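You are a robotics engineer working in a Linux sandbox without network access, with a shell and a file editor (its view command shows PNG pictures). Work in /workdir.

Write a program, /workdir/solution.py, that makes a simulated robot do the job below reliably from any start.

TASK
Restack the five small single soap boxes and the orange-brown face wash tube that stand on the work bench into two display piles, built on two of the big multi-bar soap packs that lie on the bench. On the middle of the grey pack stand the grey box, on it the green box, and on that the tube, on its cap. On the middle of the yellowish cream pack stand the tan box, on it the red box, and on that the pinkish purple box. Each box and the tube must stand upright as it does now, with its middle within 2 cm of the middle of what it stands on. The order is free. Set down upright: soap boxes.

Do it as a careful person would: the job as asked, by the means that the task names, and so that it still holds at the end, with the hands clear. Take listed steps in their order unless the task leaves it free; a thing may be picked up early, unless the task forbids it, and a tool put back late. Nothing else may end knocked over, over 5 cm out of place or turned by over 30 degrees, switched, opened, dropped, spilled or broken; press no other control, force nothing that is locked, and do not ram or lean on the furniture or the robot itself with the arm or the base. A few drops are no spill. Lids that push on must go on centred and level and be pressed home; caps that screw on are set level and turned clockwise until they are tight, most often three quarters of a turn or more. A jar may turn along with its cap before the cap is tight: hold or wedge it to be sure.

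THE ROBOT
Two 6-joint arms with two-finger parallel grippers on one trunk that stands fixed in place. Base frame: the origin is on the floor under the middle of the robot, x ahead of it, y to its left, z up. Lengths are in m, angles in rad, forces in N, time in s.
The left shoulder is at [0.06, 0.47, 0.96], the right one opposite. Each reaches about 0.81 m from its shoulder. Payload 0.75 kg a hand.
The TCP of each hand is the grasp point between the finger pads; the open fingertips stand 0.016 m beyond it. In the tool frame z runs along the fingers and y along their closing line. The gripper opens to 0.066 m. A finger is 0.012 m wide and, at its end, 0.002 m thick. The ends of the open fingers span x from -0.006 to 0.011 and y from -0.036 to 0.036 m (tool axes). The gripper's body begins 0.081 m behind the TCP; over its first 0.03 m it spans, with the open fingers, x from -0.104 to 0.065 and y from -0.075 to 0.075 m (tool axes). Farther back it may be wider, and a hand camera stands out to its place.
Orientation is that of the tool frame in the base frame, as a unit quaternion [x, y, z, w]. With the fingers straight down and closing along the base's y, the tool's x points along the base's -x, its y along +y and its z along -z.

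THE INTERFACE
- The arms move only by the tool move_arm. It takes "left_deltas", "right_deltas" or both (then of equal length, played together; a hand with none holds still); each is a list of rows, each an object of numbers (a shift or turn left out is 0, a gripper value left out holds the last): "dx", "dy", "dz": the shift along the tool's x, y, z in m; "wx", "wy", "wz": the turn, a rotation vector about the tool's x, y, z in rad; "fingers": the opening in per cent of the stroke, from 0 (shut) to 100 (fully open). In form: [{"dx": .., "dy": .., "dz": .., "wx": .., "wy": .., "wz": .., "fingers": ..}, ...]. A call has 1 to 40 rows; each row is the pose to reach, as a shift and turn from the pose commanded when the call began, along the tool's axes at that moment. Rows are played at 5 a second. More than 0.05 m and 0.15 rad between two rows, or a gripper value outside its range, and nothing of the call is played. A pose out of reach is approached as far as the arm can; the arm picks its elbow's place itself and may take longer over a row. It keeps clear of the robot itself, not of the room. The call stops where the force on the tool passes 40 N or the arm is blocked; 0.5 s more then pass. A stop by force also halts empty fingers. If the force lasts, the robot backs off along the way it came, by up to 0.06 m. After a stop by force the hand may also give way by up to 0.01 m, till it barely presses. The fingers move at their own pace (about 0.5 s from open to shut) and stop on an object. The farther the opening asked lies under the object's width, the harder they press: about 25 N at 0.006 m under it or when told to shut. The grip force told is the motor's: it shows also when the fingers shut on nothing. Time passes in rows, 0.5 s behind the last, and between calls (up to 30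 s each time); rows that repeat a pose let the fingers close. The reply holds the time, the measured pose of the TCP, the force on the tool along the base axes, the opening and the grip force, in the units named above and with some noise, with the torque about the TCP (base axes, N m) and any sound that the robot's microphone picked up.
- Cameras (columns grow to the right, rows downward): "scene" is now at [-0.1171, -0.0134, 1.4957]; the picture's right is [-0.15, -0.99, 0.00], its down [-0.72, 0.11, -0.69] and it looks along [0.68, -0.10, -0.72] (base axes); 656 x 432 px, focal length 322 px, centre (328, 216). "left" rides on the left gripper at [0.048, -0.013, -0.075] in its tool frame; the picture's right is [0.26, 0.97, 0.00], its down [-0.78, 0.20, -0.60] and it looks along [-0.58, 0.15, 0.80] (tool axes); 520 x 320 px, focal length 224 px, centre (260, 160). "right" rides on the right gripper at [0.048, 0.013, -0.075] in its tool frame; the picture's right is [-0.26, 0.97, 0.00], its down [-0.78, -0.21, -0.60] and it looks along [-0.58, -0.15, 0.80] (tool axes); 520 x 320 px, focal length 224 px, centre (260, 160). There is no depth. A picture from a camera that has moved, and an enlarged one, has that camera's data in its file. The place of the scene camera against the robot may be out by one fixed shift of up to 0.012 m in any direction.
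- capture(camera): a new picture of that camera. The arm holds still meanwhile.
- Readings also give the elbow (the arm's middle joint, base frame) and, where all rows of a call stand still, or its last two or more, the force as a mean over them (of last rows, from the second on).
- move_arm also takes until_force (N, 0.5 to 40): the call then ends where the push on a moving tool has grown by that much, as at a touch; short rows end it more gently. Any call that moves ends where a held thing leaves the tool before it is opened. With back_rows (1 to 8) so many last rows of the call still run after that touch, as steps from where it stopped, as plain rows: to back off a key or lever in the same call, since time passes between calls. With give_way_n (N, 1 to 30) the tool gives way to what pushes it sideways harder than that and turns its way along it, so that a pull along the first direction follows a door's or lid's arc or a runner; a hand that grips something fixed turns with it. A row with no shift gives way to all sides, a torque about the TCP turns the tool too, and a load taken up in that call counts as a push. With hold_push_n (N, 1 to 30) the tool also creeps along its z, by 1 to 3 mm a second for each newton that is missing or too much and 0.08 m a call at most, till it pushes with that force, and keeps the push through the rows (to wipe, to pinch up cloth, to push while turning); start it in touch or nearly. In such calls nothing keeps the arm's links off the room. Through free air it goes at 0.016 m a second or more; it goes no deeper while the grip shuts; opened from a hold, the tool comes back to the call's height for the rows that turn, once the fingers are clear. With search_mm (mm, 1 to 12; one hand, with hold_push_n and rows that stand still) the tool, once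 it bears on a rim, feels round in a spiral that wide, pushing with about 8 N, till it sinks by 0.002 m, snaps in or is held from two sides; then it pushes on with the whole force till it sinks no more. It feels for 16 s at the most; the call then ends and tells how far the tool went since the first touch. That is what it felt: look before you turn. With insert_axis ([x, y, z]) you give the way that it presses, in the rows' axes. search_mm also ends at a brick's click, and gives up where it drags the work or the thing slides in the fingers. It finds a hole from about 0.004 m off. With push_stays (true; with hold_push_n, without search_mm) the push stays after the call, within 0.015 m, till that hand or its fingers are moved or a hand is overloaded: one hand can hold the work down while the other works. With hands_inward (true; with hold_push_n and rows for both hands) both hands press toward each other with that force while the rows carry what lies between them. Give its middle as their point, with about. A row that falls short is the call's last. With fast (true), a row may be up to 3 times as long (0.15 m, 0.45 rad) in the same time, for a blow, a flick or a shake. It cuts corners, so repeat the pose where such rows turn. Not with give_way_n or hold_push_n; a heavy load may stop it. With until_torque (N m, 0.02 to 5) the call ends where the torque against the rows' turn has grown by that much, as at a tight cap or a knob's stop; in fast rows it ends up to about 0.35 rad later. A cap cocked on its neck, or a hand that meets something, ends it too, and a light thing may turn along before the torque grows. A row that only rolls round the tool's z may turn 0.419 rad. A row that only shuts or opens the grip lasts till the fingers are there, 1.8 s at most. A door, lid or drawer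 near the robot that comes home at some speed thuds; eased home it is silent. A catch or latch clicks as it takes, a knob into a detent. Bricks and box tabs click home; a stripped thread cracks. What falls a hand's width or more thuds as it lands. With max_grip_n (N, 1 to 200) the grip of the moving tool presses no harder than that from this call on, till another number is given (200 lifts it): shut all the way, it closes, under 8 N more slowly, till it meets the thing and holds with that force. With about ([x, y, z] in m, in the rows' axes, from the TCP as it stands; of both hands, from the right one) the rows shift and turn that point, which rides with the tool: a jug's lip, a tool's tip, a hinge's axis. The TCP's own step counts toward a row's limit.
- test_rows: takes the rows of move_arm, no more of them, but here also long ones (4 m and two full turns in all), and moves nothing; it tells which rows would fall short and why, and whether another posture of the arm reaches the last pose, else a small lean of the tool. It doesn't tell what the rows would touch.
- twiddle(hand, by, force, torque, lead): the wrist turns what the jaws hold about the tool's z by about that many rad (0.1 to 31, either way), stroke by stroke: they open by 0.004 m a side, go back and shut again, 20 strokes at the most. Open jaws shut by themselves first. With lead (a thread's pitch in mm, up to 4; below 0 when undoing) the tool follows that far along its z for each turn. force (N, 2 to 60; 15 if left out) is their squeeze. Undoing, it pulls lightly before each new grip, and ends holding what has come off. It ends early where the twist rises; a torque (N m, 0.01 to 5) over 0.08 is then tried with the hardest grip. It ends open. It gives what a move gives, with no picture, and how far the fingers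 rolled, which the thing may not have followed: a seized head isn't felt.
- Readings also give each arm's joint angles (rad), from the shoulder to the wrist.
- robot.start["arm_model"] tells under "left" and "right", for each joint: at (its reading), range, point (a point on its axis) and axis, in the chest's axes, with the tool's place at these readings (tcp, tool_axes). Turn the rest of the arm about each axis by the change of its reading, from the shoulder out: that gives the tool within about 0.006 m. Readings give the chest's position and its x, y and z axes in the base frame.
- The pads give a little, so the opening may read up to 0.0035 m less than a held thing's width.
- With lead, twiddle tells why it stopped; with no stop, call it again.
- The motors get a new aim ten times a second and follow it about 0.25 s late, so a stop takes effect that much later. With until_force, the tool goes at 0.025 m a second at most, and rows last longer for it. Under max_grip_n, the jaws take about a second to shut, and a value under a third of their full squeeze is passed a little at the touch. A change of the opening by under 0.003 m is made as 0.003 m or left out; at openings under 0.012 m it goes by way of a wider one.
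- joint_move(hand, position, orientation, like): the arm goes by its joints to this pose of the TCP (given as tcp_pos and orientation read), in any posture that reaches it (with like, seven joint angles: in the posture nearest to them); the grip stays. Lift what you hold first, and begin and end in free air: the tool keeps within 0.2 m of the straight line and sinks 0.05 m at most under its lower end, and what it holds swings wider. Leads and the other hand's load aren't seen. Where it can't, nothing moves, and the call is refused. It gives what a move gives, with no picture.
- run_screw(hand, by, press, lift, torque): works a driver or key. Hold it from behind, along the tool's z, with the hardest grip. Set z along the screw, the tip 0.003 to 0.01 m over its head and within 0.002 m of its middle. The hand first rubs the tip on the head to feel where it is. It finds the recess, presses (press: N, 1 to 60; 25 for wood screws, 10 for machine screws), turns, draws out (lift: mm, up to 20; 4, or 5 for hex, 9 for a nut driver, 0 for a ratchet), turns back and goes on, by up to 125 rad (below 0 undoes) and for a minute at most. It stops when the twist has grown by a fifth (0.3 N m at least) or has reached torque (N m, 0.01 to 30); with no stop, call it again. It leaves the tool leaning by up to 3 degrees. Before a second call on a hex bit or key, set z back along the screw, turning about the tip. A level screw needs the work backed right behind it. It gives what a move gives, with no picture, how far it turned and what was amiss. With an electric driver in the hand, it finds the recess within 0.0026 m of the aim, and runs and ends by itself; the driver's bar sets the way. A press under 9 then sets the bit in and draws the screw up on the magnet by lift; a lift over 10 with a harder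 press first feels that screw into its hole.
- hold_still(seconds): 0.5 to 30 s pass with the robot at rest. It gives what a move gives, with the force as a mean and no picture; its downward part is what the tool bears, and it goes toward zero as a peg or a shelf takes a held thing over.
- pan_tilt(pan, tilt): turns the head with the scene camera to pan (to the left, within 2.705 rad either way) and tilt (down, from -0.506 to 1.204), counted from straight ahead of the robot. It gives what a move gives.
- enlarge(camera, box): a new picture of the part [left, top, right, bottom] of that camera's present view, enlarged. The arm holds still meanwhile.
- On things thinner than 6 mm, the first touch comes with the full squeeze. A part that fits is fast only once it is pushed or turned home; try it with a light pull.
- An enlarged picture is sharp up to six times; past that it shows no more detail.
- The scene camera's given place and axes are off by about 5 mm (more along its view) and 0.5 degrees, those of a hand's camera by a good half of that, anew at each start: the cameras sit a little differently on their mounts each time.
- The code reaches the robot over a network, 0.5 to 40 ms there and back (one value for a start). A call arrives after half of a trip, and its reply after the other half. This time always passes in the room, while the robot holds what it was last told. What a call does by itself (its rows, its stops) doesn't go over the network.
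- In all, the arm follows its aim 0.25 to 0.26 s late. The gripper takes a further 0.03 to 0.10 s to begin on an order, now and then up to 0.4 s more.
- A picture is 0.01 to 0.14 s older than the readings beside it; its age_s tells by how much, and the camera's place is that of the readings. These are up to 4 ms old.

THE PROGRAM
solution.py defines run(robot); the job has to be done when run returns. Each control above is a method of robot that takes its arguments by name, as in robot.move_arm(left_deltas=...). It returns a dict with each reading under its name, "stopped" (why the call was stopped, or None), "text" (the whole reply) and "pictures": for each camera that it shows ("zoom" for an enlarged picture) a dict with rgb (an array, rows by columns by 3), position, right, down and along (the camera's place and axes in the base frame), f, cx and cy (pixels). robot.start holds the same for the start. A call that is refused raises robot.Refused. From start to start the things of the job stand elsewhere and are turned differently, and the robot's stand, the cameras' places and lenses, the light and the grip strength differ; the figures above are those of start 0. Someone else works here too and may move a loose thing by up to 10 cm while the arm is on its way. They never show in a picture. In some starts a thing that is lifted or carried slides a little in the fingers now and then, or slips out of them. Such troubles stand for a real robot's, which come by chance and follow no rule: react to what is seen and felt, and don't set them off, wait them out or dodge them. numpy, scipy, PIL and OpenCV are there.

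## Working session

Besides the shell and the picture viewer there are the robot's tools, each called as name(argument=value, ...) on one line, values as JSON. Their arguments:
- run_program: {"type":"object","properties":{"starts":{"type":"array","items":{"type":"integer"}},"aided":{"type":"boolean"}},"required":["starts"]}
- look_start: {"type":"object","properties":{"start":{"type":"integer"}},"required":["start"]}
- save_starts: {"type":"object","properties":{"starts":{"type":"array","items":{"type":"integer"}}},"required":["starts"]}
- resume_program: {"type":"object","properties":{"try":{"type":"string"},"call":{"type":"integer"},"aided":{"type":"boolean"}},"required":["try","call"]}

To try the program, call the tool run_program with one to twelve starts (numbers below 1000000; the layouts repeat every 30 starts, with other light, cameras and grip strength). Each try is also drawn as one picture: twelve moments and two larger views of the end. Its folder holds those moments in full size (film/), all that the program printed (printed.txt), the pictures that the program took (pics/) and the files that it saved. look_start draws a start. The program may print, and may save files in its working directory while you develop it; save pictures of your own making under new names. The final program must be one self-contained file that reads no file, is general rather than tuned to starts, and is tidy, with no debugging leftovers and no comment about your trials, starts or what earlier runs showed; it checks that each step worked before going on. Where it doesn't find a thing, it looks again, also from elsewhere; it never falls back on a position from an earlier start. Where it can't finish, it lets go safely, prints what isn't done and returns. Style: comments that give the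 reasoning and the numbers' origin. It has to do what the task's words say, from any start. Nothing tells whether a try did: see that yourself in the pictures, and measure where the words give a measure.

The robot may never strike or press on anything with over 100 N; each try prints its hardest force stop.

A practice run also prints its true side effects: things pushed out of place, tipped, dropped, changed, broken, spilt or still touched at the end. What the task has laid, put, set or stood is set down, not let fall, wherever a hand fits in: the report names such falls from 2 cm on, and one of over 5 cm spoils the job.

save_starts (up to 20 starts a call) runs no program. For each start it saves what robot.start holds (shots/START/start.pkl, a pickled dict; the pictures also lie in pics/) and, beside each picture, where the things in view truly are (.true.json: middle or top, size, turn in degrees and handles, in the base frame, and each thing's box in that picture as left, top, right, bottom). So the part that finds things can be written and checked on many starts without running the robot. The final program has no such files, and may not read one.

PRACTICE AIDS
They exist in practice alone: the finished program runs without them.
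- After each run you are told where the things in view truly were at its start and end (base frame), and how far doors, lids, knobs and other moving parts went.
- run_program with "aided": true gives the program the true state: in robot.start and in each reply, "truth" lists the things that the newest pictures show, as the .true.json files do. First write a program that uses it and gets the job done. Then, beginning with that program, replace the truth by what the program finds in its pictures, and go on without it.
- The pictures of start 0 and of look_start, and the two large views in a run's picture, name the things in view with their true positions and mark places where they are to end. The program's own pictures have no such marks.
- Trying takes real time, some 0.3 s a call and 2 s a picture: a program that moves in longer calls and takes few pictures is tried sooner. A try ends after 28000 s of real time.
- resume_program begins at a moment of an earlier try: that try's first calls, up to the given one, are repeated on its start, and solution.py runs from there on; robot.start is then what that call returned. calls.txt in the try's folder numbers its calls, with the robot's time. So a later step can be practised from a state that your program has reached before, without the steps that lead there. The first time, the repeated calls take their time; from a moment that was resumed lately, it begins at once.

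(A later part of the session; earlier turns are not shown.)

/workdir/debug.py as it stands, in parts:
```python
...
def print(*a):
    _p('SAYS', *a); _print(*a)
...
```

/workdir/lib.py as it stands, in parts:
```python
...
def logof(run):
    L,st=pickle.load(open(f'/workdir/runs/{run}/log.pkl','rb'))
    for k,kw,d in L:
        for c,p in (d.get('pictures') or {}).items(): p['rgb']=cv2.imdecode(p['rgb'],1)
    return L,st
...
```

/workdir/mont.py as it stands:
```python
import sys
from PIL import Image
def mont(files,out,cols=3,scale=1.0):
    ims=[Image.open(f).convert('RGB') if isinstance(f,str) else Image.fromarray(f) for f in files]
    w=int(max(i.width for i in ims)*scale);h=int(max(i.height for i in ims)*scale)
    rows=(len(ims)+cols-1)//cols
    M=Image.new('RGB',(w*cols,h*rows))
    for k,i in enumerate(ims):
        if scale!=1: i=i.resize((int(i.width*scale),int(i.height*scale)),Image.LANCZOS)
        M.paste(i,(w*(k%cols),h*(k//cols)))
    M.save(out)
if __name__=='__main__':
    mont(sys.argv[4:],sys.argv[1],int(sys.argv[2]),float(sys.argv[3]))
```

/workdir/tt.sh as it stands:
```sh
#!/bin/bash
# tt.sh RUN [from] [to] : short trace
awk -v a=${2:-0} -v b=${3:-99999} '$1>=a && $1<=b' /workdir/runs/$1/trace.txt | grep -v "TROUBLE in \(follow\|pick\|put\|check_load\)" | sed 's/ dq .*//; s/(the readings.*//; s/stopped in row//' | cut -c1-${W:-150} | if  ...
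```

```bash
cd /workdir && W=170 ./tt.sh 041_start19 | grep -i "tube\|SAYS" | cut -c1-170 | head -70
```

```text
149 193.4 PICK left tube lean 75 head -121 [0. 0. 5.] 0.066
170 230.5 DROPPED tube
173 237.4 !! truth: tube moved [0.503, 0.26, 0.986] -> [0.613, 0.203, 0.866] yaw 88.0->-31.0 tilt 95
177 237.4   still tube b-0.21 a109 r-0.21 err [-0.6 77.7 69. ] tilt 95/0.0
203 237.4   find tube 0.87 known err [-28.5   8.1  36.6] tilt 95/67.1 [0.613, 0.203, 0.866] 95
464 603.8   still tube b0.15 a0 r0.47 err [-28.3   8.2  36.5] tilt 95/67.2
544 694.5   still tube b0.76 a2 r0.47 err [-28.4   8.2  36.7] tilt 95/67.0
550 694.5 plan tube -> tube 9.2 48
553 703.0   still tube b0.77 a2 r0.47 err [-28.4   8.2  36.7] tilt 95/67.0
556 703.0   MISS tube [0.0 0.0 0.0|0.0 0.0 0.0] tubee0.10/61 red x0.29/0 purpx0.59/3 tan x0.74/1 greex0.72/7 creak0.22/7 greyk-0.08/8 greyx0.69/5
559 708.6   still tube b0.80 a2 r0.47 err [-28.4   8.2  36.7] tilt 95/67.0
562 708.6   MISS tube [0.0 0.0 0.0|0.0 0.0 0.0] tubee0.15/62 red x0.30/0 purpx0.30/0 tan x0.96/3 greex0.80/7 creak-0.07/3 greyk0.20/7 greyx0.35/4
565 714.6   still tube b0.77 a2 r0.47 err [-28.4   8.2  36.7] tilt 95/67.0
568 714.6   MISS tube [0.0 0.0 0.0|0.0 0.0 0.0] tubee0.12/62 red x0.29/0 purpx0.29/0 tan x0.98/4 greex0.80/7 creak0.11/2 greyk0.24/6 greyx0.26/2
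568 714.6 SAYS Trouble: the hand's camera does not show the tube in its place.
575 725.3   still tube b0.76 a2 r0.47 err [-28.4   8.2  36.7] tilt 95/67.0
584 733.1   still tube b0.63 a1 r0.47 err [-28.4   8.2  36.7] tilt 95/67.0
596 745.4   still tube b0.76 a2 r0.47 err [-28.4   8.2  36.7] tilt 95/67.0
601 754.2 plan tube -> tube 11.7 48
604 759.6   still tube b0.80 a2 r0.47 err [-28.4   8.2  36.7] tilt 95/67.0
607 759.6   MISS tube [0.0 0.0 0.0|0.0 0.0 0.0] tubee0.07/65 red x0.32/0 purpx0.83/5 tan x0.87/3 greex0.79/6 creak0.14/5 greyk-0.07/7 greyx0.73/5
610 765.0   still tube b0.79 a2 r0.47 err [-28.4   8.2  36.7] tilt 95/67.0
613 765.0   MISS tube [0.0 0.0 0.0|0.0 0.0 0.0] tubee-0.06/63 red x0.29/0 purpx0.90/13 tan x0.00/2 greex0.24/5 creak0.22/3 greyk0.44/5 greyx0.18/1
616 771.0   still tube b0.77 a2 r0.47 err [-28.4   8.2  36.7] tilt 95/67.0
619 771.0   MISS tube [0.0 0.0 0.0|0.0 0.0 0.0] tubee0.07/62 red x0.31/0 purpx0.38/0 tan x0.96/3 greex0.81/7 creak0.11/1 greyk0.10/7 greyx0.48/3
619 771.0 SAYS Trouble: the hand's camera does not show the tube in its place.
626 781.9   still tube b0.76 a2 r0.47 err [-28.4   8.2  36.7] tilt 95/67.0
635 789.4   still tube b0.61 a1 r0.47 err [-28.4   8.2  36.7] tilt 95/67.0
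647 801.2   still tube b0.76 a2 r0.47 err [-28.4   8.2  36.7] tilt 95/67.0
652 810.5 plan tube -> tube 14.8 48
655 816.0   still tube b0.77 a2 r0.47 err [-28.4   8.2  36.7] tilt 95/67.0
658 816.0   MISS tube [0.0 0.0 0.0|0.0 0.0 0.0] tubee0.09/63 red x0.32/0 purpx0.65/2 tan x0.75/2 greex0.73/7 creak0.14/6 greyk-0.06/7 greyx0.73/5
661 820.4   still tube b0.77 a2 r0.47 err [-28.4   8.2  36.7] tilt 95/67.0
664 820.4   MISS tube [0.0 0.0 0.0|0.0 0.0 0.0] tubee-0.05/66 red x0.32/0 purpx0.56/11 tan x0.07/4 greex0.33/4 creak0.00/0 greyk0.04/5 greyx0.07/0
667 826.1   still tube b0.77 a2 r0.47 err [-28.4   8.2  36.7] tilt 95/67.0
670 826.1   MISS tube [0.0 0.0 0.0|0.0 0.0 0.0] tubee0.14/60 red x0.25/0 purpx0.21/0 tan x0.78/1 greex0.79/7 creak0.06/7 greyk0.18/7 greyx0.33/5
670 826.1 SAYS Trouble: the hand's camera does not show the tube in its place.
677 836.3   still tube b0.76 a2 r0.47 err [-28.4   8.2  36.7] tilt 95/67.0
686 843.8   still tube b0.61 a1 r0.47 err [-28.4   8.2  36.7] tilt 95/67.0
698 855.8   still tube b0.76 a2 r0.47 err [-28.4   8.2  36.7] tilt 95/67.0
703 865.4 plan tube -> tube 17.8 48
706 870.8   still tube b0.77 a2 r0.47 err [-28.4   8.2  36.7] tilt 95/67.0
709 870.8   MISS tube [0.0 0.0 0.0|0.0 0.0 0.0] tubee0.08/66 red x0.32/0 purpx0.74/7 tan x0.88/4 greex0.81/6 creak0.14/5 greyk-0.01/7 greyx0.67/4
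712 876.7   still tube b0.77 a2 r0.47 err [-28.4   8.2  36.7] tilt 95/67.0
715 876.7   MISS tube [0.0 0.0 0.0|0.0 0.0 0.0] tubee0.10/58 red x0.24/0 purpx0.32/0 tan x0.33/1 greex0.35/8 creak0.02/5 greyk0.35/7 greyx-0.11/4
718 882.7   still tube b0.77 a2 r0.47 err [-28.4   8.2  36.7] tilt 95/67.0
721 882.7   MISS tube [0.0 0.0 0.0|0.0 0.0 0.0] tubee-0.11/67 red x0.10/0 purpx0.86/20 tan x0.24/3 greex-0.05/2 creak-0.06/2 greyk0.20/1 greyx0.00/0
721 882.7 SAYS Trouble: the hand's camera does not show the tube in its place.
728 893.6   still tube b0.76 a2 r0.47 err [-28.4   8.2  36.7] tilt 95/67.0
737 901.5   still tube b0.61 a1 r0.47 err [-28.4   8.2  36.7] tilt 95/67.0
749 914.4   still tube b0.77 a2 r0.47 err [-28.4   8.2  36.7] tilt 95/67.0
754 924.1 plan tube -> tube 20.8 48
757 929.6   still tube b0.77 a2 r0.47 err [-28.4   8.2  36.7] tilt 95/67.0
760 929.6   MISS tube [0.0 0.0 0.0|0.0 0.0 0.0] tubee0.07/65 red x0.32/0 purpx0.70/5 tan x0.81/3 greex0.79/6 creak0.01/4 greyk-0.03/7 greyx0.64/4
763 935.4   still tube b0.77 a2 r0.47 err [-28.4   8.2  36.7] tilt 95/67.0
766 935.4   MISS tube [0.0 0.0 0.0|0.0 0.0 0.0] tubee-0.01/75 red x0.27/0 purpx0.99/18 tan x-0.30/4 greex0.51/3 creak-0.25/1 greyk-0.03/4 greyx0.11/0
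769 941.6   still tube b0.77 a2 r0.47 err [-28.4   8.2  36.7] tilt 95/67.0
772 941.6   MISS tube [0.0 0.0 0.0|0.0 0.0 0.0] tubee-0.10/70 red x0.09/0 purpx0.90/20 tan x0.14/4 greex-0.11/2 creak0.16/1 greyk0.18/2 greyx-0.02/0
772 941.6 SAYS Trouble: the hand's camera does not show the tube in its place.
779 952.4   still tube b0.77 a2 r0.47 err [-28.4   8.2  36.7] tilt 95/67.0
788 960.1   still tube b0.60 a1 r0.47 err [-28.4   8.2  36.7] tilt 95/67.0
800 972.7   still tube b0.76 a2 r0.47 err [-28.4   8.2  36.7] tilt 95/67.0
805 982.2 plan tube -> tube 23.9 48
808 987.7   still tube b0.77 a2 r0.47 err [-28.4   8.2  36.7] tilt 95/67.0
811 987.7   MISS tube [0.0 0.0 0.0|0.0 0.0 0.0] tubee0.09/66 red x0.33/0 purpx0.82/5 tan x0.89/4 greex0.85/6 creak0.13/6 greyk-0.05/7 greyx0.73/5
814 993.1   still tube b0.77 a2 r0.47 err [-28.4   8.2  36.7] tilt 95/67.0
817 993.1   MISS tube [0.0 0.0 0.0|0.0 0.0 0.0] tubee0.12/60 red x0.26/0 purpx0.33/0 tan x0.69/0 greex0.57/8 creak0.10/6 greyk-0.10/8 greyx0.70/8
820 998.1   still tube b0.77 a2 r0.47 err [-28.4   8.2  36.7] tilt 95/67.0
823 998.1   MISS tube [0.0 0.0 0.0|0.0 0.0 0.0] tubee-0.12/66 red x0.18/0 purpx0.88/15 tan x0.00/2 greex0.10/4 creak-0.09/2 greyk0.12/3 greyx0.00/0
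823 998.1 SAYS Trouble: the hand's camera does not show the tube in its place.
```

```bash
cd /workdir && sed -n 127,260p src/35_scene.py
```

```text
    def look_up(self, table, points):
        """The entries of a table over MAP_X, MAP_Y (and the heights) at these points."""
        cells = np.round((points - [MAP_X[0], MAP_Y[0], BENCH_Z]) / CELL).astype(int)[..., :table.ndim]
        return table[tuple(np.moveaxis(np.clip(cells, 0, np.array(table.shape) - 1), -1, 0))]

    def bench_places(self):
        places = grid(np.arange(*BENCH_X, 0.007), np.arange(*BENCH_Y, 0.007), [BENCH_Z])
        return places[self.look_up(self.on_bench, places) > 0]

    def haunts(self, thing, view, closer):
        """Pictures, ways to rest and places in which to seek a thing: on the bench and on what
        stands near its last place, upright first and then knocked over."""
        places = self.bench_places()
        levels = [(view, places[view.holds(view.project(places))])]
        for other, where in self.placed(thing):
            near = thing.last is None or norm((where - thing.last)[:2, 3]) < 0.2
            if near and not (other.is_tube or thing.is_pack):
                top = where[:3, 3] + rest_height(other, -where[:3, :3]) * UP
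                levels.append((closer(thing, frame(top + thing.size[2] / 2 * UP), 0.05),
                               top + grid(span(0.05, 0.005), span(0.05, 0.005), [0])))
        return [(view, lie, places) for lie in thing.lies for view, places in levels]

    def find(self, thing, haunts, closer):
        """Seek the thing and check the likeliest places in the views that closer gives.
        Sets its pose, or None; returns the view that showed it."""
        known, found = self.placed(thing), [(FOUND, None, None)]
        for view, rest, places in haunts:
            results = search(view, thing, rest, places, known)
            for score, pose in results[:2]:
                if score > max(results[0][0] - 0.15, FOUND / 2):
                    view = closer(thing, pose)
                    found.append((*recognise(view, thing, pose, known), view))
            if max(result[0] for result in found) > 1.1:        # beyond doubt
                break
        _, thing.pose, view = max(found, key=lambda result: result[0])
        return view

    def find_again(self, thing, view, closer):
        """Seek a thing that has gone astray. It may have turned, so its print is learnt anew."""
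        view = self.find(thing, self.haunts(thing, view, closer), closer)
        if view is None:
            return
        thing.sharpness[:] = 0
        if thing.is_box:
            # A box that was only shifted is still upright; of one that fell, its label has to tell.
            if tilt(thing.pose) > 3:
                thing.turn_over()
            last = thing.pose if thing.last is None else thing.last
            if max(tilt(last), tilt(thing.pose)) > 0.3 or last[2, 3] - thing.position[2] > 0.02:
                thing.way_up_known = False
        self.study(view, thing)

    def study(self, view, thing):
        """Learn from a view of the thing which way up it is, if that is in doubt, and its print."""
        others = self.placed(thing)
        if not thing.way_up_known:
            lead = way_up(view, thing, others)
            thing.way_up_known = abs(lead) > 0.06
            if lead < -0.06:
                thing.turn_over()
        learn_print(view, thing, thing.pose, others)

    def calibrate(self, views):
        """The camera's height and level are given some 10 mm and 0.5 degrees off, which would
        skew the piles. The boxes' known size and upright stand show both errors."""
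        things = [thing for thing, _ in self.placed() if thing.is_box]
        eye = self.plain.eye

        def moved(values):      # the bench as seen from the given pose of the camera
            return nudge(np.eye(4), np.r_[0, 0, values[:3], 0], eye)

        def stands(values):
            return [nudge(thing.pose, slide(step)) for thing, step in zip(things, values[3:].reshape(-1, 3))]

        values = fit([(views[thing.name], thing, self.placed(thing)) for thing in things],
                     lambda values: [moved(values) @ pose for pose in stands(values)],
                     np.r_[0.008, 0.004, 0.004, np.tile([0.03, 0.03, 0.1], len(things))],
                     reaches=(0.002, 0.0012, 0.001, 0.001))
        change = np.linalg.inv(moved(values))
        self.correction = change @ self.correction
        for view in [self.plain, *views.values()]:
            view.pose = change @ view.pose
        for thing, pose in self.placed():
            middle = apply(change, thing.position[None])[0]
            ray = middle - self.plain.eye
            thing.pose = frame(middle + ray * (pose[2, 3] - middle[2]) / ray[2], pose[:3, :3])
        return change

    def first_survey(self):
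        """Find everything standing upright, true the camera, and learn the things' print."""
        overview = self.overview()
        self.map_bench(overview)
        haunts = [(overview, np.eye(3), self.bench_places())]
        views = {name: self.find(thing, haunts, self.close_up) for name, thing in self.things.items()}
        views = {name: view for name, view in views.items() if self.things[name].pose is not None}
        overview.pose = self.calibrate(views) @ overview.pose
        for name, view in views.items():
            thing = self.things[name]
            thing.pose = settle_on_level(view, thing, thing.pose, self.placed(thing))
            learn_print(view, thing, thing.pose, self.placed(thing))
        self.map_bench(overview)
        self.map_clutter(overview)

    def still_there(self, thing):
        """The evidence of a close-up that the thing is where it was; its pose is refined then.
        A thing that is hidden gets the benefit of the doubt."""
        view = self.close_up(thing, thing.pose)
        belief, area, pose = verify(view, thing, self.placed(thing))
        if belief > CONFIRMED and area > 1.5e-3:
            thing.pose = pose
            self.study(view, thing)
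        return belief if area > 6e-4 else CONFIRMED

    def check_near(self, point, reach, but=None):
        """Make sure that nothing that stood within reach of the point has been moved meanwhile.
        After two false alarms over a thing, it is the arm's shadow rather than the thing."""
        for thing, pose in self.placed(but):
            near = norm((pose[:3, 3] - point)[:2]) < reach
            if near and thing.alarms < 2 and self.still_there(thing) < REFUTED:
                thing.alarms += 1
                raise Trouble(f"the {thing.name} is no longer where it was")

    def refresh(self, but=None):
        """Check on every thing, and seek anew those that are not where they were, from below up."""
        for thing, _ in self.placed(but):
            if self.still_there(thing) < CONFIRMED:
                thing.lose()
        overview = self.overview()
        for thing in sorted(self.missing(), key=lambda thing: 0 if thing.last is None else thing.last[2, 3]):
            self.find_again(thing, overview, self.close_up)
        if but is None:     # else an arm is over the bench
            self.map_clutter(overview)
```

```bash
cd /workdir && cat src/30_things.py
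```

```text
# ---------------------------------------------------------------- things, and how they are seen

PRINT_SCALES = (0.002, 0.0009)          # the patterns repeat every 10 mm, letters are 1 mm strokes
SKIN_STEP = 0.0016                      # the print is kept at points this far apart
UNSEEN = 0.25                           # a hidden edge scores as much as a line drawn at random
REFUTED, CONFIRMED, CERTAIN = 0.3, 0.47, 0.75    # degrees of evidence


class Thing:
    """One of the job's things: its form, its colours, where it is and the print seen on it."""

    def __init__(self, name, size, shape, *colours):
        self.name, self.size, self.shape, self.colours = name, np.array(size), shape, np.array(colours)
        self.is_box, self.is_pack, self.is_tube = (name.endswith(kind) for kind in ("box", "pack", "tube"))
        # Its axes as it stands upright, and in the ways it may be laid: a box on either end or
        # flat, the tube on either side, where it slopes 5 degrees onto its crimp.
        quarters = [(0, 1, 0), (1, 0, 0)] * self.is_box + [(1.06, 0, 0)] * self.is_tube
        self.rests = [[np.eye(3)]] + [list(turn(np.outer([1, -1], axis) * np.pi / 2)) for axis in quarters]
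        # How it may be found. The tube rolls onto a corner of its crimp, or has one end on something.
        self.lies = [rests[0] for rests in self.rests]
        if self.is_tube:
            self.lies[1:] = [turn([slope, 0, 0]) @ turn(roll * UP)
                             for slope, roll in ((1.66, 0.23), (1.66, -0.23), (1.38, 0), (1.15, 0), (1.9, 0))]
        self.pose = self.last = None
        self.alarms = 0         # how often it seemed gone, and was not
        self.way_up_known = True
        self.spots, self.spot_normals = shape.surface(0.011)
        self.skin, self.skin_normals = shape.surface(SKIN_STEP)
        self.print = np.zeros((len(self.skin), len(PRINT_SCALES)), np.float32)
        self.sharpness = np.zeros(len(self.skin))       # 0 where the print is not yet known

    @property
    def position(self):
        return self.pose[:3, 3]

    def lose(self):
        """It is no longer known where it is, only where it was last."""
        if self.pose is not None:
            self.pose, self.last, self.alarms = None, self.pose, 0

    def turn_over(self):
        """Its top is what was taken for its bottom."""
        self.pose = self.pose @ frame((0, 0, 0), turn([0, np.pi, 0]))
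        self.sharpness[:] = 0


def job_things():
    """Sizes in m. Colours (lightness, redness, yellowness against the bench top) are the
    medians of a face that looks up, of one that looks sideways and of the tube's cap. The drawn
    outlines are a little smaller than the things: boxes have eased edges, packs lie in clear film."""
    box = (0.09, 0.037, 0.064), cuboid(0.0895, 0.0364, 0.0634)
    things = [
        Thing("red box", *box, (-0.26, 0.29, 0.25), (-0.79, 0.37, 0.29)),
        Thing("purple box", *box, (-0.16, 0.17, -0.04), (-0.65, 0.23, -0.02)),
        Thing("tan box", *box, (-0.17, 0.12, 0.23), (-0.59, 0.10, 0.25)),
        Thing("green box", *box, (-0.06, -0.03, 0.17), (-0.51, -0.01, 0.19)),
        Thing("tube", (0.064, 0.044, 0.17), tube_shape(),
              (-0.45, 0.36, 0.42), (-0.82, 0.39, 0.45), (-1.3, 0.18, 0.17)),
        Thing("cream pack", (0.081, 0.138, 0.056), cuboid(0.078, 0.134, 0.055),
              (-0.19, 0.02, 0.10), (-0.48, 0.04, 0.17)),
        Thing("grey pack", (0.072, 0.132, 0.059), cuboid(0.069, 0.128, 0.058),
              (-0.20, 0.0, -0.02), (-0.50, 0.0, 0.0)),
        Thing("grey box", *box, (-0.03, -0.03, -0.02), (-0.68, -0.01, -0.01)),
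    ]
    return {thing.name: thing for thing in things}


def distances(view, others):
    """A picture of how far off the nearest of the others is; 9 m where there is none."""
    image = np.full(view.size[::-1], 9, np.float32)
    for other, where in sorted(others, key=lambda pair: -norm(pair[1][:3, 3] - view.eye)):
        if ((apply(where, other.shape.corners) - view.eye) @ view.pose[:3, 2]).min() > 0.01:
            cv2.fillConvexPoly(image, silhouette(view, other, where), norm(where[:3, 3] - view.eye))
    return image


def unhidden(view, pose, others):
    """A picture that is 1 where neither the robot nor a nearer thing is in the way."""
    return view.clear * (distances(view, others) > norm(pose[:3, 3] - view.eye) - 1e-5)


def distance_to(thing, pose, points):
    """Signed distance from the points to the thing; the tube counts as a stack of rounded slabs."""
    local = (points - pose[:3, 3]) @ pose[:3, :3]
    half, rounding = thing.size / 2, np.zeros(1)
    if thing.is_tube:
        a, b = (np.interp(local[..., 2] + half[2], TUBE_SECTIONS[:, 0], TUBE_SECTIONS[:, k]) for k in (1, 2))
        half, rounding = np.stack([a - b, 0 * b, b * 0 + half[2] - b], -1), b
    beyond = np.abs(local) - half
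    return norm(np.maximum(beyond, 0)) + np.minimum(beyond.max(-1), 0) - rounding


def silhouette(view, thing, pose):
    return view.hull(apply(pose, thing.shape.corners))


def facing(view, pose, points, normals):
    """Cosine between the faces' normals and the way to the camera."""
    return (unit(view.eye - apply(pose, points)) * (normals @ np.swapaxes(pose[..., :3, :3], -1, -2))).sum(-1)


def likeness(features, colour):
    """0 to 1: how well features agree with a colour. The bare bench is as pale as
    some of the things, but those are printed all over."""
    vivid = np.hypot(*colour[1:])
    off = ((features[..., 0] - colour[0]) / 0.25) ** 2
    # Light thrown back by the bench washes vivid colours out more or less, but leaves their hue.
    along, tolerance = unit(colour[1:]), 0.028 + 0.17 * vivid
    change = features[..., 1:3] - colour[1:]
    off += (change @ along / (tolerance + 0.25 * vivid ** 2)) ** 2
    off += (change @ [along[1], -along[0]] / tolerance) ** 2
    return np.exp(-off / 2) * np.clip((features[..., 3] - 0.015) / 0.025 + (vivid > 0.3), 0, 1)


def likeness_maps(view, thing, scale):
    """Pictures of the likeness to each of the thing's colours, and last to any of them."""
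    if thing.name not in view.cache:
        maps = [likeness(view.features(scale), colour) for colour in thing.colours]
        maps = np.dstack(maps + [np.max(maps, axis=0)]).astype(np.float32)
        view.cache[thing.name] = np.where(view.clear[..., None] > 0, maps, np.float32(0.3))
    return view.cache[thing.name]


def colour_score(view, thing, poses, scale, depth):
    """For each pose, the share of the thing's faces that shows its colours. depth is the picture
    of the other things' distances: their colours are no sign of a thing behind them."""
    maps, scores = likeness_maps(view, thing, scale), []
    for some in np.array_split(poses, len(poses) // 500 + 1):
        pixels = view.project(apply(some, thing.spots))
        weight = np.maximum(facing(view, some, thing.spots, thing.spot_normals), 0)
        sideways = some[:, 2, :3] @ thing.spot_normals.T < 0.7
        colour = np.where(thing.is_tube & (thing.spots[:, 2] < CAP - thing.size[2] / 2), 2, sideways)
        value = np.take_along_axis(sample(maps, pixels), colour[..., None], -1)[..., 0]
        seen = view.holds(pixels) & (sample(depth, pixels) > norm(some[:, None, :3, 3] - view.eye))
        scores.append((np.where(seen, value, 0.2) * weight).sum(1) / weight.sum(1))
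    return np.concatenate(scores)


def edge_points(view, thing, pose, step):
    """Points on the thing's seen edges, their pixels, the ways along and (outward) across
    the edges in the picture, and which of them are outline."""
    points, ways, outline = thing.shape.edges(pose, view.eye, step)
    pixels = view.project(apply(pose, points))
    along = unit(view.project(apply(pose, points + 1e-4 * ways)) - pixels)
    across = along[:, ::-1] * [1, -1]
    across *= np.where(((pixels - pixels.mean(0)) * across).sum(1, keepdims=True) < 0, -1, 1)
    return points, pixels, along, across, outline


def outline_score(view, thing, pose, poses, width, scale, free=None):
    """For each of the poses near pose: how much of its edges the picture shows within width,
    and how much more of the thing's colours lie just inside its outline than outside."""
    points, _, along, across, outline = edge_points(view, thing, pose, 0.005)
    near = view.scale(pose[:3, 3])
    reach = max(width * near, 0.8)
    image = view.blurred(0.6 * reach)
    pixels = view.project(apply(poses, points))
    # A true edge keeps its sign over some millimetres; the print's little steps do not.
    step = contrast(sum(sample(image, pixels + k * near * along + reach * across)
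                        - sample(image, pixels + k * near * along - reach * across)
                        for k in (-0.003, 0, 0.003)) / 3)
    seen = view.holds(pixels) * sample(view.clear if free is None else free, pixels)
    edges = (seen * step / (step + 0.2) + (1 - seen) * UNSEEN).mean(-1)
    alike = likeness_maps(view, thing, scale)[..., -1].copy()
    rim, out = pixels[:, outline], near * across[outline]
    drop = seen[:, outline] * (sample(alike, rim - 0.005 * out) - sample(alike, rim + 0.008 * out))
    return edges + 0.5 * drop.mean(-1)


def known_print(view, thing, pose, stride=1):
    """Indices of the learnt skin points that face the camera."""
    known = np.flatnonzero(thing.sharpness > 0)[::stride]
    return known[facing(view, pose, thing.skin[known], thing.skin_normals[known]) > 0.25]


def print_score(view, thing, pose, poses, level, free=None):
    """For each of the poses near pose, the correlation of the learnt print with the
    picture and the area of print (m^2) that it rests on."""
    known = known_print(view, thing, pose, 3)
    image = view.detail(PRINT_SCALES[level] * view.scale(pose[:3, 3]))
    pixels = view.project(apply(poses, thing.skin[known]))
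    seen = view.holds(pixels) * sample(view.clear if free is None else free, pixels)
    value, learnt = sample(image, pixels), thing.print[known, level]
    power = np.sqrt((seen * value ** 2).sum(-1) * (seen * learnt ** 2).sum(-1))
    # The 5 keeps a few points from agreeing by chance.
    return (seen * value * learnt).sum(-1) / (power + 5), seen.sum(-1) * 3 * SKIN_STEP ** 2


def trust(area):
    """0 to 1: the weight of so much print. A box's end, 24 cm^2, earns 0.7."""
    return area / (area + 1e-3)


def learn_print(view, thing, pose, others):
    """Keep the print of those parts of the thing that this view shows best so far."""
    pixels = view.project(apply(pose, thing.skin))
    scale = view.scale(pose[:3, 3])
    free = cv2.erode(unhidden(view, pose, others), square(2 * int(0.002 * scale) + 1))
    cosine = facing(view, pose, thing.skin, thing.skin_normals)
    sharpness = cosine * scale * ((cosine > 0.25) & view.holds(pixels) & (sample(free, pixels) > 0.99))
    better = sharpness > 1.6 * thing.sharpness      # learning it anew each time would let it drift
    if better.any():
        for level, size in enumerate(PRINT_SCALES):
            thing.print[better, level] = sample(view.detail(size * scale), pixels[better])
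        thing.sharpness[better] = sharpness[better]


def misfit(view, thing, pose, others, reach):
    """A function that tells how badly a pose within reach of this one explains the picture:
    the gaps from the thing's edges to the picture's, and the differences of the print."""
    scale, free = view.scale(pose[:3, 3]), unhidden(view, pose, others)
    points, pixels, along, across, _ = edge_points(view, thing, pose, 0.003)
    seen = view.holds(pixels) & (sample(free, pixels) > 0.99)
    points, pixels, along, across = points[seen], pixels[seen], along[seen], across[seen]
    radius = max(2, int(round(reach * scale)))
    offsets = np.arange(-radius - 2, radius + 3)
    lines = pixels[:, None] + offsets[:, None] * across[:, None]
    profile = np.mean([sample(view.blurred(0.7), lines + k * scale * along[:, None])
                       for k in span(0.0012, 0.0006)], axis=0)
    strength, offsets = contrast(profile[:, 2:] - profile[:, :-2]), offsets[1:-1]
    best = (strength * np.exp(-0.5 * (offsets / radius) ** 2))[:, 1:-1].argmax(1) + 1
    before, peak, after = (strength[np.arange(len(best)), best + k] for k in (-1, 0, 1))
    fraction = np.clip(0.5 * (before - after) / np.minimum(before - 2 * peak + after, -1e-6), -1, 1)
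    found = pixels + (offsets[best] + fraction)[:, None] * across
    weight = peak / (peak + 0.1) / (0.4 + 0.3 * radius)

    level = 0 if reach > 0.002 else 1
    known = known_print(view, thing, pose, 2)
    pixels = view.project(apply(pose, thing.skin[known]))
    known = known[view.holds(pixels) & (sample(free, pixels) > 0.99)]
    image = view.detail(PRINT_SCALES[level] * scale) if len(known) else view.clear
    skin, learnt = thing.skin[known], thing.print[known, level]

    def residuals(trial):
        gaps = ((view.project(apply(trial, points)) - found) * across).sum(1) * weight
        prints = smooth_sample(image, view.project(apply(trial, skin))) - learnt
        return np.r_[0.5 * gaps / np.sqrt(1 + np.abs(gaps)), 0.3 * prints]   # far gaps count little
    return residuals


def smooth_sample(image, pixels):
    """As sample, but free of its 1/32 pixel steps, so that it can be differentiated."""
    return map_coordinates(image, pixels[:, ::-1].T, order=1, mode="nearest")


def fit(sights, poses_of, spread, start=None, reaches=(0.003, 0.0015, 0.001)):
    """The parameters that best explain the sights, a list of (view, thing, others).
    poses_of gives a pose for each sight; spread is how far from zero a parameter may be expected."""
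    values = np.zeros(len(spread)) if start is None else start
    for reach in reaches:
        terms = [misfit(view, thing, pose, others, reach)
                 for (view, thing, others), pose in zip(sights, poses_of(values))]

        def residuals(change):
            trial = values + change
            misfits = [term(pose) for term, pose in zip(terms, poses_of(trial))]
            return np.concatenate(misfits + [trial / spread])

        values = values + least_squares(residuals, 0 * spread, x_scale=spread, max_nfev=8, ftol=1e-3).x
    return values


def doubt(shift, angle):
    """The spread of a step that may be off by so much along and about each axis."""
    return np.r_[[shift] * 3, [angle] * 3]


def peaks(scores, places, count, apart):
    """Indices of the best scores whose places lie apart from each other."""
    chosen, scores = [], scores.astype(float)
    while len(chosen) < count and np.isfinite(scores.max()):
        chosen.append(scores.argmax())
        scores[norm(places - places[chosen[-1]]) < apart] = -np.inf
    return chosen


def slide(values):
    """The step of a thing that moves by x, y and yaw on a level face."""
    values = np.asarray(values, float)
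    return np.concatenate([values[..., :2], np.zeros(values.shape[:-1] + (3,)), values[..., 2:]], -1)


def rest_height(thing, axes):
    """How far the thing's middle is over its lowest point."""
    return -(thing.shape.corners @ axes[2]).min()


def on_bench(thing):
    return thing.position[2] - rest_height(thing, thing.pose[:3, :3]) < BENCH_Z + 0.012


def home_in(view, thing, pose, known, scale, stages):
    """Shift and turn the pose on its level face to the best score for outline and colours, and
    return both. Each stage gives the reach and step of the shifts, then those of the turns."""
    free, depth = unhidden(view, pose, known), distances(view, known)
    for shift, step, yaw, yaw_step in stages:
        trials = []
        for turned in nudge(pose, slide(grid([0], [0], span(yaw, yaw_step)))):
            near = nudge(turned, slide(grid(span(shift, step), span(shift, step), [0])))
            scores = outline_score(view, thing, turned, near, 0.0006 * (1 + 1000 * step), scale, free)
            trials.append((scores.max(), near[scores.argmax()]))
        scores, best = map(np.array, zip(*trials))
        scores = scores + 0.5 * colour_score(view, thing, best, scale, depth)
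        pose = best[scores.argmax()]
    return scores.max(), pose


def search(view, thing, rest, places, known):
    """Likely poses of the thing at any of the places, lying as rest has it: (score, pose), best
    first. known are the other things with their poses: it cannot be where they are."""
    places = places + rest_height(thing, rest) * UP
    for other, where in known:
        places = places[distance_to(other, where, places) > 0.012]
    if not len(places):
        return []
    scale, depth, pixels = view.scale(places.mean(0)), distances(view, known), view.project(places)
    alike = likeness_maps(view, thing, scale)[..., -1]
    alike = np.where(sample(depth, pixels) > norm(places - view.eye),
                     *(sample(blur(image, 0.012 * scale), pixels) for image in (alike, alike * (depth > 8))))
    places = places[alike >= max(np.sort(alike)[-2000:][0], 0.4 * alike.max())]
    poses = nudge(frame((0, 0, 0), rest), np.c_[np.repeat(places, 12, 0), np.zeros((12 * len(places), 2)),
                                                np.tile(np.arange(12) * np.pi / 6, len(places))])
    two_ended = thing.is_tube and rest[2, 2] < 0.9      # else half a turn leaves its outline the same
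    if not two_ended:
        poses = poses.reshape(-1, 12, 4, 4)[:, :6].reshape(-1, 4, 4)
    stages = [(0.02, 0.004, np.pi if two_ended else np.pi / 2, np.pi / 18),
              (0.006, 0.002, 0.2, 0.05), (0.002, 0.001, 0.04, 0.02)]
    results = [home_in(view, thing, poses[index], known, scale, stages)
               for index in peaks(colour_score(view, thing, poses, scale, depth), poses[:, :3, 3], 5, 0.04)]
    return sorted(results, key=lambda result: -result[0])


def evidence(view, thing, pose, others):
    """How well the picture bears the pose out, and how much of the thing (m^2) it shows.
    A true pose gives the print a correlation of 0.5 to 0.9, a false one under 0.3; a crisp
    outline adds to that. The tube is mostly plain, so there the outline has the first word."""
    free, scale = unhidden(view, pose, others), view.scale(pose[:3, 3])
    pixels = edge_points(view, thing, pose, 0.005)[1]
    share = (view.holds(pixels) * sample(free, pixels)).mean()
    outline = outline_score(view, thing, pose, pose[None], 0.001, scale, free)[0]
    outline = (outline - UNSEEN * (1 - share)) / max(share, 0.3)
    (match,), (area,) = print_score(view, thing, pose, pose[None], 1, free)
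    if thing.is_tube:
        return outline + 0.6 * (match - 0.55) * trust(area), share ** 3 * thing.size[0] * thing.size[2]
    return match + max(0.0, outline - 0.55), area


def track(view, thing, guess, reach, others, spread, about=None):
    """The thing's pose, sought up to reach to either side of the guess as the camera sees it.
    spread is the doubt in the guess (shifts, and turns about that point), for what the
    picture leaves open."""
    about = guess[:3, 3] if about is None else about
    distance = norm(guess[:3, 3] - view.eye)
    ray = (guess[:3, 3] - view.eye) / distance
    side = unit(np.cross(ray, view.pose[:3, 1]))
    swings = np.array([side, np.cross(ray, side)]) / distance
    scale, free = view.scale(guess[:3, 3]), unhidden(view, guess, others)

    def around(pose, shift, step, width, level=0):
        turns = grid(span(shift, step), span(shift, step)) @ swings
        poses = nudge(pose, np.c_[0 * turns, turns], view.eye)
        match, area = print_score(view, thing, pose, poses, level, free)
        return poses, outline_score(view, thing, pose, poses, width, scale, free) + match * trust(area)

    poses, scores = around(guess, reach, 0.0025, 0.003)
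    scores += 0.5 * colour_score(view, thing, poses, scale, distances(view, others))
    scores -= 0.1 * ((poses[:, :3, 3] - guess[:3, 3]) ** 2).sum(1) / reach ** 2
    depths = [0] if distance > 0.5 or reach < 0.01 else span(0.012, 0.012)   # from afar depth hardly shows
    found = []
    for index in peaks(scores, poses[:, :3, 3], 3, 0.008):
        trials = []
        for depth, roll in grid(depths, span(0.06, 0.06)):
            near, values = around(nudge(poses[index], np.r_[depth * ray, roll * ray]), 0.003, 0.0015, 0.002)
            trials.append((values.max(), near[values.argmax()]))
        start = difference(guess, max(trials, key=lambda trial: trial[0])[1], about)
        step = fit([(view, thing, others)], lambda step: [nudge(guess, step, about)], spread, start)
        pose = nudge(guess, step, about)
        found.append((around(pose, 0, 1, 0.001, 1)[1][0], pose))
        belief, area = evidence(view, thing, pose, others)
        if belief > CERTAIN and area > 2e-3:
            break
    return max(found, key=lambda result: result[0])[1]


def settle_on_level(view, thing, pose, others):
    """The pose refined by shifts and turns on the level face that the thing is on.
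    A tube that lies there may also slope and roll."""
    loose = 0.1 if thing.is_tube and tilt(pose) > 0.5 else 1e-4

    def poses_of(step):
        moved = nudge(pose, slide(step[:3])) @ frame((0, 0, 0), turn([step[3], 0, step[4]]))
        rise = rest_height(thing, moved[:3, :3]) - rest_height(thing, pose[:3, :3])
        return [shifted(moved, rise * UP)]

    return poses_of(fit([(view, thing, others)], poses_of, np.array([0.01, 0.01, 0.1, loose, loose])))[0]


def verify(view, thing, others):
    """The evidence that the thing is where it was, the area shown and its exact pose."""
    def judged(pose):
        return (*evidence(view, thing, pose, others), pose)

    # With its top hidden, the fit may slide onto the edge of what hides it.
    belief, area, pose = max(judged(thing.pose), judged(settle_on_level(view, thing, thing.pose, others)),
                             key=lambda result: result[0])
    # Print that is off by a whole period (10 mm on a box, a 27 mm bar in a pack) still gives
    # up to 0.8. It is found out by a place nearby that does better.
    if REFUTED < belief < 0.85 and area > 1.5e-3:
        stages = [(0.032, 0.004, 0.3, 0.1), (0.004, 0.002, 0.08, 0.04)]
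        rival = home_in(view, thing, pose, others, view.scale(thing.position), stages)[1]
        rival_belief, rival_area, _ = judged(settle_on_level(view, thing, rival, others))
        if rival_belief > max(belief + 0.1, CONFIRMED) and rival_area > 1.5e-3:
            belief = 0.0
    return belief, area, pose


def way_up(view, box, others):
    """Above 0 if the box's z points to its top, below 0 if to its bottom, 0 if that can't be
    seen. Top and bottom look alike, but each large face has a white label or bar code that
    covers the band 15 mm below its middle, and not the band 15 mm above."""
    side = unit(view.eye - box.position) @ box.pose[:3, 1]
    band = grid(span(0.019, 0.0005), [np.sign(side) * box.shape.half[1]], 0.0154 + span(0.0012, 0.0006))
    pixels = view.project(apply(box.pose, np.array([band * [1, 1, -1], band])))
    seen = view.holds(pixels) * sample(unhidden(view, box.pose, others), pixels)
    if abs(side) < 0.2 or seen.mean() < 0.9:
        return 0.0
    light, red, yellow = np.moveaxis(sample(view.blurred(0.0004 * view.scale(box.position)), pixels), -1, 0)
    white = light - 2 * np.hypot(red, yellow)
    below, above = np.percentile(white, 90, axis=1) + 0.5 * white.mean(1)   # the bars darken the mean
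    return below - above


def recognise(view, thing, pose, others):
    """The score and the exact pose of a thing that a wider picture suggests at pose. Its outline
    fits several ways round; the print that fits best adds to the score, while faces that were
    never seen count neither for nor against."""
    scale, free = view.scale(pose[:3, 3]), unhidden(view, pose, others)
    pose = home_in(view, thing, pose, others, scale, [(0.008, 0.002, 0.12, 0.04)])[1]
    halves = [(0, 0, 0), (0, 0, np.pi)] + [(np.pi, 0, 0), (0, np.pi, 0)] * thing.is_box
    results = []
    for half in halves if thing.sharpness.any() else halves[:1]:
        way = settle_on_level(view, thing, pose @ frame((0, 0, 0), turn(half)), others)
        (match,), (area,) = print_score(view, thing, way, way[None], 1, free)
        score = home_in(view, thing, way, others, scale, [(0, 0.0007, 0, 1)])[0]
        results.append((score + (match - 0.3) * trust(area / 3), way))
    return max(results, key=lambda result: result[0])


def track_in_hand(looks, thing, hand, held):
    """Find a thing that was at held in the hand, and may have slid and turned since. Each of the
    looks is a view and what else stands in it; each gets the evidence, the area shown and a pose.
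    They judge each place together: a camera that sees only a patch of a repeating print
    can't tell a slide by a whole period from none."""
    # The pads centre the thing and square it up, except that the tube may spin on its narrow sides.
    axis = np.abs(held[1, :3]).argmax()
    spin = 0.5 * (thing.is_tube and axis == 0)
    square_up = np.cross(held[:3, axis], [0, np.sign(held[1, axis]), 0]) * (spin == 0)
    before = hand @ nudge(held, np.r_[0, -held[1, 3], 0, square_up])

    def spun(pose, angle):
        return pose @ frame((0, 0, 0), turn(angle * UP))

    def scan(view, others, pose, shifts, swings, spins, width):
        scale, free = view.scale(hand[:3, 3]), unhidden(view, pose, others)
        poses, scores = [], []
        for swing, angle in grid(swings, spins):
            turned = nudge(spun(pose, angle), np.r_[0, 0, 0, swing * hand[:3, 1]], hand[:3, 3])
            poses.append(nudge(turned, np.c_[shifts, 0 * shifts]))
            scores.append(outline_score(view, thing, turned, poses[-1], width, scale, free)
                          + print_score(view, thing, turned, poses[-1], 0, free)[0])
        poses = np.concatenate(poses)
        return poses[peaks(np.concatenate(scores), poses[:, :3, 3], 3, 0.008)]

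    def refine(view, others, pose):
        sway = 0.003 if norm(view.eye - hand[:3, 3]) < 0.2 else 0.0002     # from afar, the pads know better
        shifts = grid(span(0.004, 0.002), span(sway, 0.0015), span(0.004, 0.002)) @ hand[:3, :3].T
        pose = scan(view, others, pose, shifts, span(0.05, 0.025), span(spin, 0.125), 0.0015)[0]
        local = np.linalg.inv(hand) @ pose

        def poses_of(step):
            return [hand @ spun(nudge(local, step[:6]), step[6])]

        pose, = poses_of(fit([(view, thing, others)], poses_of,
                             np.array([0.003, sway, 0.003, 0.003, 0.05, 0.003, 0.001 + spin / 5])))
        return (*evidence(view, thing, pose, others), pose)

    def support(results):
        return sum(max(belief - REFUTED, 0) * trust(3 * area) for belief, area, _ in results)

    found = [[refine(*look, before) for look in looks]]
    sure = CERTAIN if thing.is_tube else 1.0        # print that is off by a period gets near to this
    if support(found[0]) < 0.2 or any(belief < sure and area > 5e-4 for belief, area, _ in found[0]):
        # It slides downward, at most until it leaves the fingertips, or up where it is set on something.
        aside = unit(np.cross(hand[:3, 1], UP))
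        down = np.cross(hand[:3, 1], aside)
        shifts = grid(span(0.015, 0.0025), np.arange(-0.02, 0.056, 0.0025)) @ [aside, down]
        for look in looks:
            for pose in scan(*look, before, shifts, span(0.7, 0.07), span(0.7 * spin, 0.35), 0.0025):
                found.append([refine(*look, pose) for look in looks])
    return max(found, key=support)
```

```bash
cd /workdir && cat mm.py; python - <<'EOF'
from lib import *
L,_=logof('041_start1')
for n in range(171,214): print(n,L[n-1][0],L[n-1][1] if L[n-1][0]!='move_arm' else '')
EOF
grep -h "  find" runs/0[2-4]*/trace.txt | awk '{print $4,$5,$6,$7,$8,$9,$10,$11,$12,$13,$14}' | grep "^tube" | sort -k2 -n | head -70
```

```text
import cv2,glob,numpy as np,sys
names=[]
for n in sys.argv[2:]:
    names+=glob.glob('runs/%s/pics/%03d_*.png'%(sys.argv[1],int(n)))
ims=[]
for f in names:
    im=cv2.resize(cv2.imread(f),(420,268)); cv2.putText(im,f.split('/')[-1],(4,16),0,0.5,(0,255,255),1); ims.append(im)
while len(ims)%3: ims.append(0*ims[0])
cv2.imwrite('m.png',np.vstack([np.hstack(ims[i:i+3]) for i in range(0,len(ims),3)]))
171 enlarge {'camera': 'scene', 'box': [144, 135, 254, 207]}
172 enlarge {'camera': 'scene', 'box': [326, 180, 436, 252]}
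173 enlarge {'camera': 'scene', 'box': [240, 187, 350, 259]}
174 enlarge {'camera': 'scene', 'box': [145, 226, 255, 298]}
175 enlarge {'camera': 'scene', 'box': [0, 128, 287, 317]}
176 enlarge {'camera': 'scene', 'box': [182, 128, 469, 317]}
177 enlarge {'camera': 'scene', 'box': [364, 128, 651, 317]}
178 enlarge {'camera': 'scene', 'box': [125, 119, 287, 226]}
179 enlarge {'camera': 'scene', 'box': [356, 193, 466, 265]}
180 enlarge {'camera': 'scene', 'box': [354, 219, 466, 293]}
181 enlarge {'camera': 'scene', 'box': [137, 129, 260, 210]}
182 enlarge {'camera': 'scene', 'box': [136, 145, 266, 231]}
183 enlarge {'camera': 'scene', 'box': [288, 134, 398, 206]}
184 enlarge {'camera': 'scene', 'box': [288, 133, 398, 205]}
185 enlarge {'camera': 'scene', 'box': [137, 169, 247, 241]}
186 enlarge {'camera': 'scene', 'box': [139, 162, 249, 234]}
187 enlarge {'camera': 'scene', 'box': [141, 167, 251, 239]}
188 enlarge {'camera': 'scene', 'box': [283, 139, 393, 211]}
189 enlarge {'camera': 'scene', 'box': [142, 166, 252, 238]}
190 enlarge {'camera': 'scene', 'box': [141, 169, 251, 241]}
191 enlarge {'camera': 'scene', 'box': [287, 133, 397, 205]}
192 enlarge {'camera': 'scene', 'box': [139, 162, 249, 234]}
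193 enlarge {'camera': 'scene', 'box': [137, 167, 247, 239]}
194 enlarge {'camera': 'scene', 'box': [139, 162, 249, 234]}
195 enlarge {'camera': 'scene', 'box': [286, 127, 396, 199]}
196 enlarge {'camera': 'scene', 'box': [286, 127, 396, 199]}
197 enlarge {'camera': 'scene', 'box': [142, 158, 252, 230]}
198 enlarge {'camera': 'scene', 'box': [143, 156, 253, 228]}
199 enlarge {'camera': 'scene', 'box': [287, 129, 397, 201]}
200 enlarge {'camera': 'scene', 'box': [283, 135, 393, 207]}
201 enlarge {'camera': 'scene', 'box': [142, 170, 252, 242]}
202 enlarge {'camera': 'scene', 'box': [144, 168, 254, 240]}
203 enlarge {'camera': 'scene', 'box': [359, 206, 469, 278]}
204 enlarge {'camera': 'scene', 'box': [406, 206, 516, 278]}
205 enlarge {'camera': 'scene', 'box': [287, 219, 397, 291]}
206 enlarge {'camera': 'scene', 'box': [161, 172, 271, 244]}
207 enlarge {'camera': 'scene', 'box': [286, 127, 396, 199]}
208 enlarge {'camera': 'scene', 'box': [326, 180, 436, 252]}
209 enlarge {'camera': 'scene', 'box': [240, 187, 350, 259]}
210 enlarge {'camera': 'scene', 'box': [145, 226, 255, 298]}
211 enlarge {'camera': 'scene', 'box': [0, 128, 287, 317]}
212 enlarge {'camera': 'scene', 'box': [182, 128, 469, 317]}
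213 enlarge {'camera': 'scene', 'box': [364, 128, 651, 317]}
tube 0.85 known err [ -9.7 -37.6 32.2] tilt 90/65.8 [0.496,
tube 0.86 known err [ 119.4 -427.5 38.7] tilt 95/65.4 [0.57,
tube 0.87 known err [-28.5 8.1 36.6] tilt 95/67.1 [0.613, 0.203,
tube 1.06 known err [-2.6 -1.7 2.5] tilt 95/93.8 [0.486, 0.307,
tube 1.07 known err [-1.1 -0.5 1.5] tilt 95/96.4 [0.394, 0.52,
tube 1.10 known err [-3.4 0.5 1.3] tilt 95/95.7 [0.438, 0.546,
tube 1.14 known err [-4.7 -1.3 2.8] tilt 95/93.4 [0.44, 0.291,
tube 1.19 known err [0.9 0.2 1.1] tilt 95/96.0 [0.44, 0.406,
tube 1.20 known err [-2.2 -0.1 2.5] tilt 95/93.4 [0.416, 0.306,
tube 1.21 known err [-1.5 0.2 1.4] tilt 95/95.5 [0.466, 0.445,
tube 1.26 known err [-1.3 1.1 1.6] tilt 95/95.2 [0.458, 0.372,
tube 1.26 known err [-3.9 -1.9 3. ] tilt 95/93.0 [0.489,
tube 1.27 known err [-0.5 -0.7 1.7] tilt 95/95.1 [0.46, 0.394,
tube 1.33 known err [-1.1 0.3 1.5] tilt 95/95.4 [0.347, 0.401,
tube 1.34 known err [ 2.7 -0.2 1.4] tilt 95/95.5 [0.49,
tube 1.35 known err [-2.4 0.1 1.3] tilt 95/95.8 [0.519, 0.376,
tube 1.46 known err [-1.7 -1.9 2.4] tilt 95/94.0 [0.458, 0.485,
tube 1.46 known err [-6.4 -0. 0.9] tilt 95/94.6 [0.517, 0.272,
tube 1.55 known err [-0.1 -0.4 1. ] tilt 95/96.1 [0.442,
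tube 1.57 known err [ 0.4 -0.4 1.1] tilt 95/96.0 [0.446,
tube 1.57 known err [-3.5 -1.5 2.6] tilt 95/93.7 [0.496, 0.303,
tube 1.62 known err [0.1 0.5 0. ] tilt 0/0.0 [0.513,
tube 1.62 known err [0.1 0.6 0. ] tilt 0/0.0 [0.513,
tube 1.67 known err [-3.2 -2.5 2.8] tilt 95/93.5 [0.453, 0.293,
```

```bash
cd /workdir && python mm.py 041_start1 175 176 185 186 195 207; cp m.png pics/m1.png; python - <<'EOF'
from lib import *
L,_=logof('041_start19')
for n in range(177,206): print(n,L[n-1][0],L[n-1][1] if L[n-1][0]!='move_arm' else '')
EOF
python mm.py 041_start19 182 183 190 200 556 562
```

```text
177 enlarge {'camera': 'scene', 'box': [191, 145, 301, 217]}
178 enlarge {'camera': 'scene', 'box': [278, 182, 388, 254]}
179 enlarge {'camera': 'scene', 'box': [226, 186, 336, 258]}
180 enlarge {'camera': 'scene', 'box': [146, 191, 256, 263]}
181 enlarge {'camera': 'scene', 'box': [0, 129, 287, 318]}
182 enlarge {'camera': 'scene', 'box': [182, 129, 469, 318]}
183 enlarge {'camera': 'scene', 'box': [364, 129, 651, 318]}
184 enlarge {'camera': 'scene', 'box': [212, 149, 345, 237]}
185 enlarge {'camera': 'scene', 'box': [293, 146, 403, 218]}
186 enlarge {'camera': 'scene', 'box': [293, 150, 403, 222]}
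187 enlarge {'camera': 'scene', 'box': [296, 141, 406, 213]}
188 enlarge {'camera': 'scene', 'box': [297, 148, 407, 220]}
189 enlarge {'camera': 'scene', 'box': [218, 163, 328, 235]}
190 enlarge {'camera': 'scene', 'box': [292, 139, 402, 211]}
191 enlarge {'camera': 'scene', 'box': [220, 158, 330, 230]}
192 enlarge {'camera': 'scene', 'box': [222, 160, 332, 232]}
193 enlarge {'camera': 'scene', 'box': [293, 142, 403, 214]}
194 enlarge {'camera': 'scene', 'box': [217, 158, 327, 230]}
195 enlarge {'camera': 'scene', 'box': [221, 160, 331, 232]}
196 enlarge {'camera': 'scene', 'box': [220, 160, 330, 232]}
197 enlarge {'camera': 'scene', 'box': [216, 157, 326, 229]}
198 enlarge {'camera': 'scene', 'box': [295, 137, 405, 209]}
199 enlarge {'camera': 'scene', 'box': [218, 158, 328, 230]}
200 enlarge {'camera': 'scene', 'box': [221, 159, 331, 231]}
201 enlarge {'camera': 'scene', 'box': [295, 138, 405, 210]}
202 enlarge {'camera': 'scene', 'box': [216, 160, 326, 232]}
203 enlarge {'camera': 'scene', 'box': [216, 161, 326, 233]}
204 enlarge {'camera': 'scene', 'box': [343, 218, 453, 290]}
205 enlarge {'camera': 'scene', 'box': [343, 197, 453, 269]}
```

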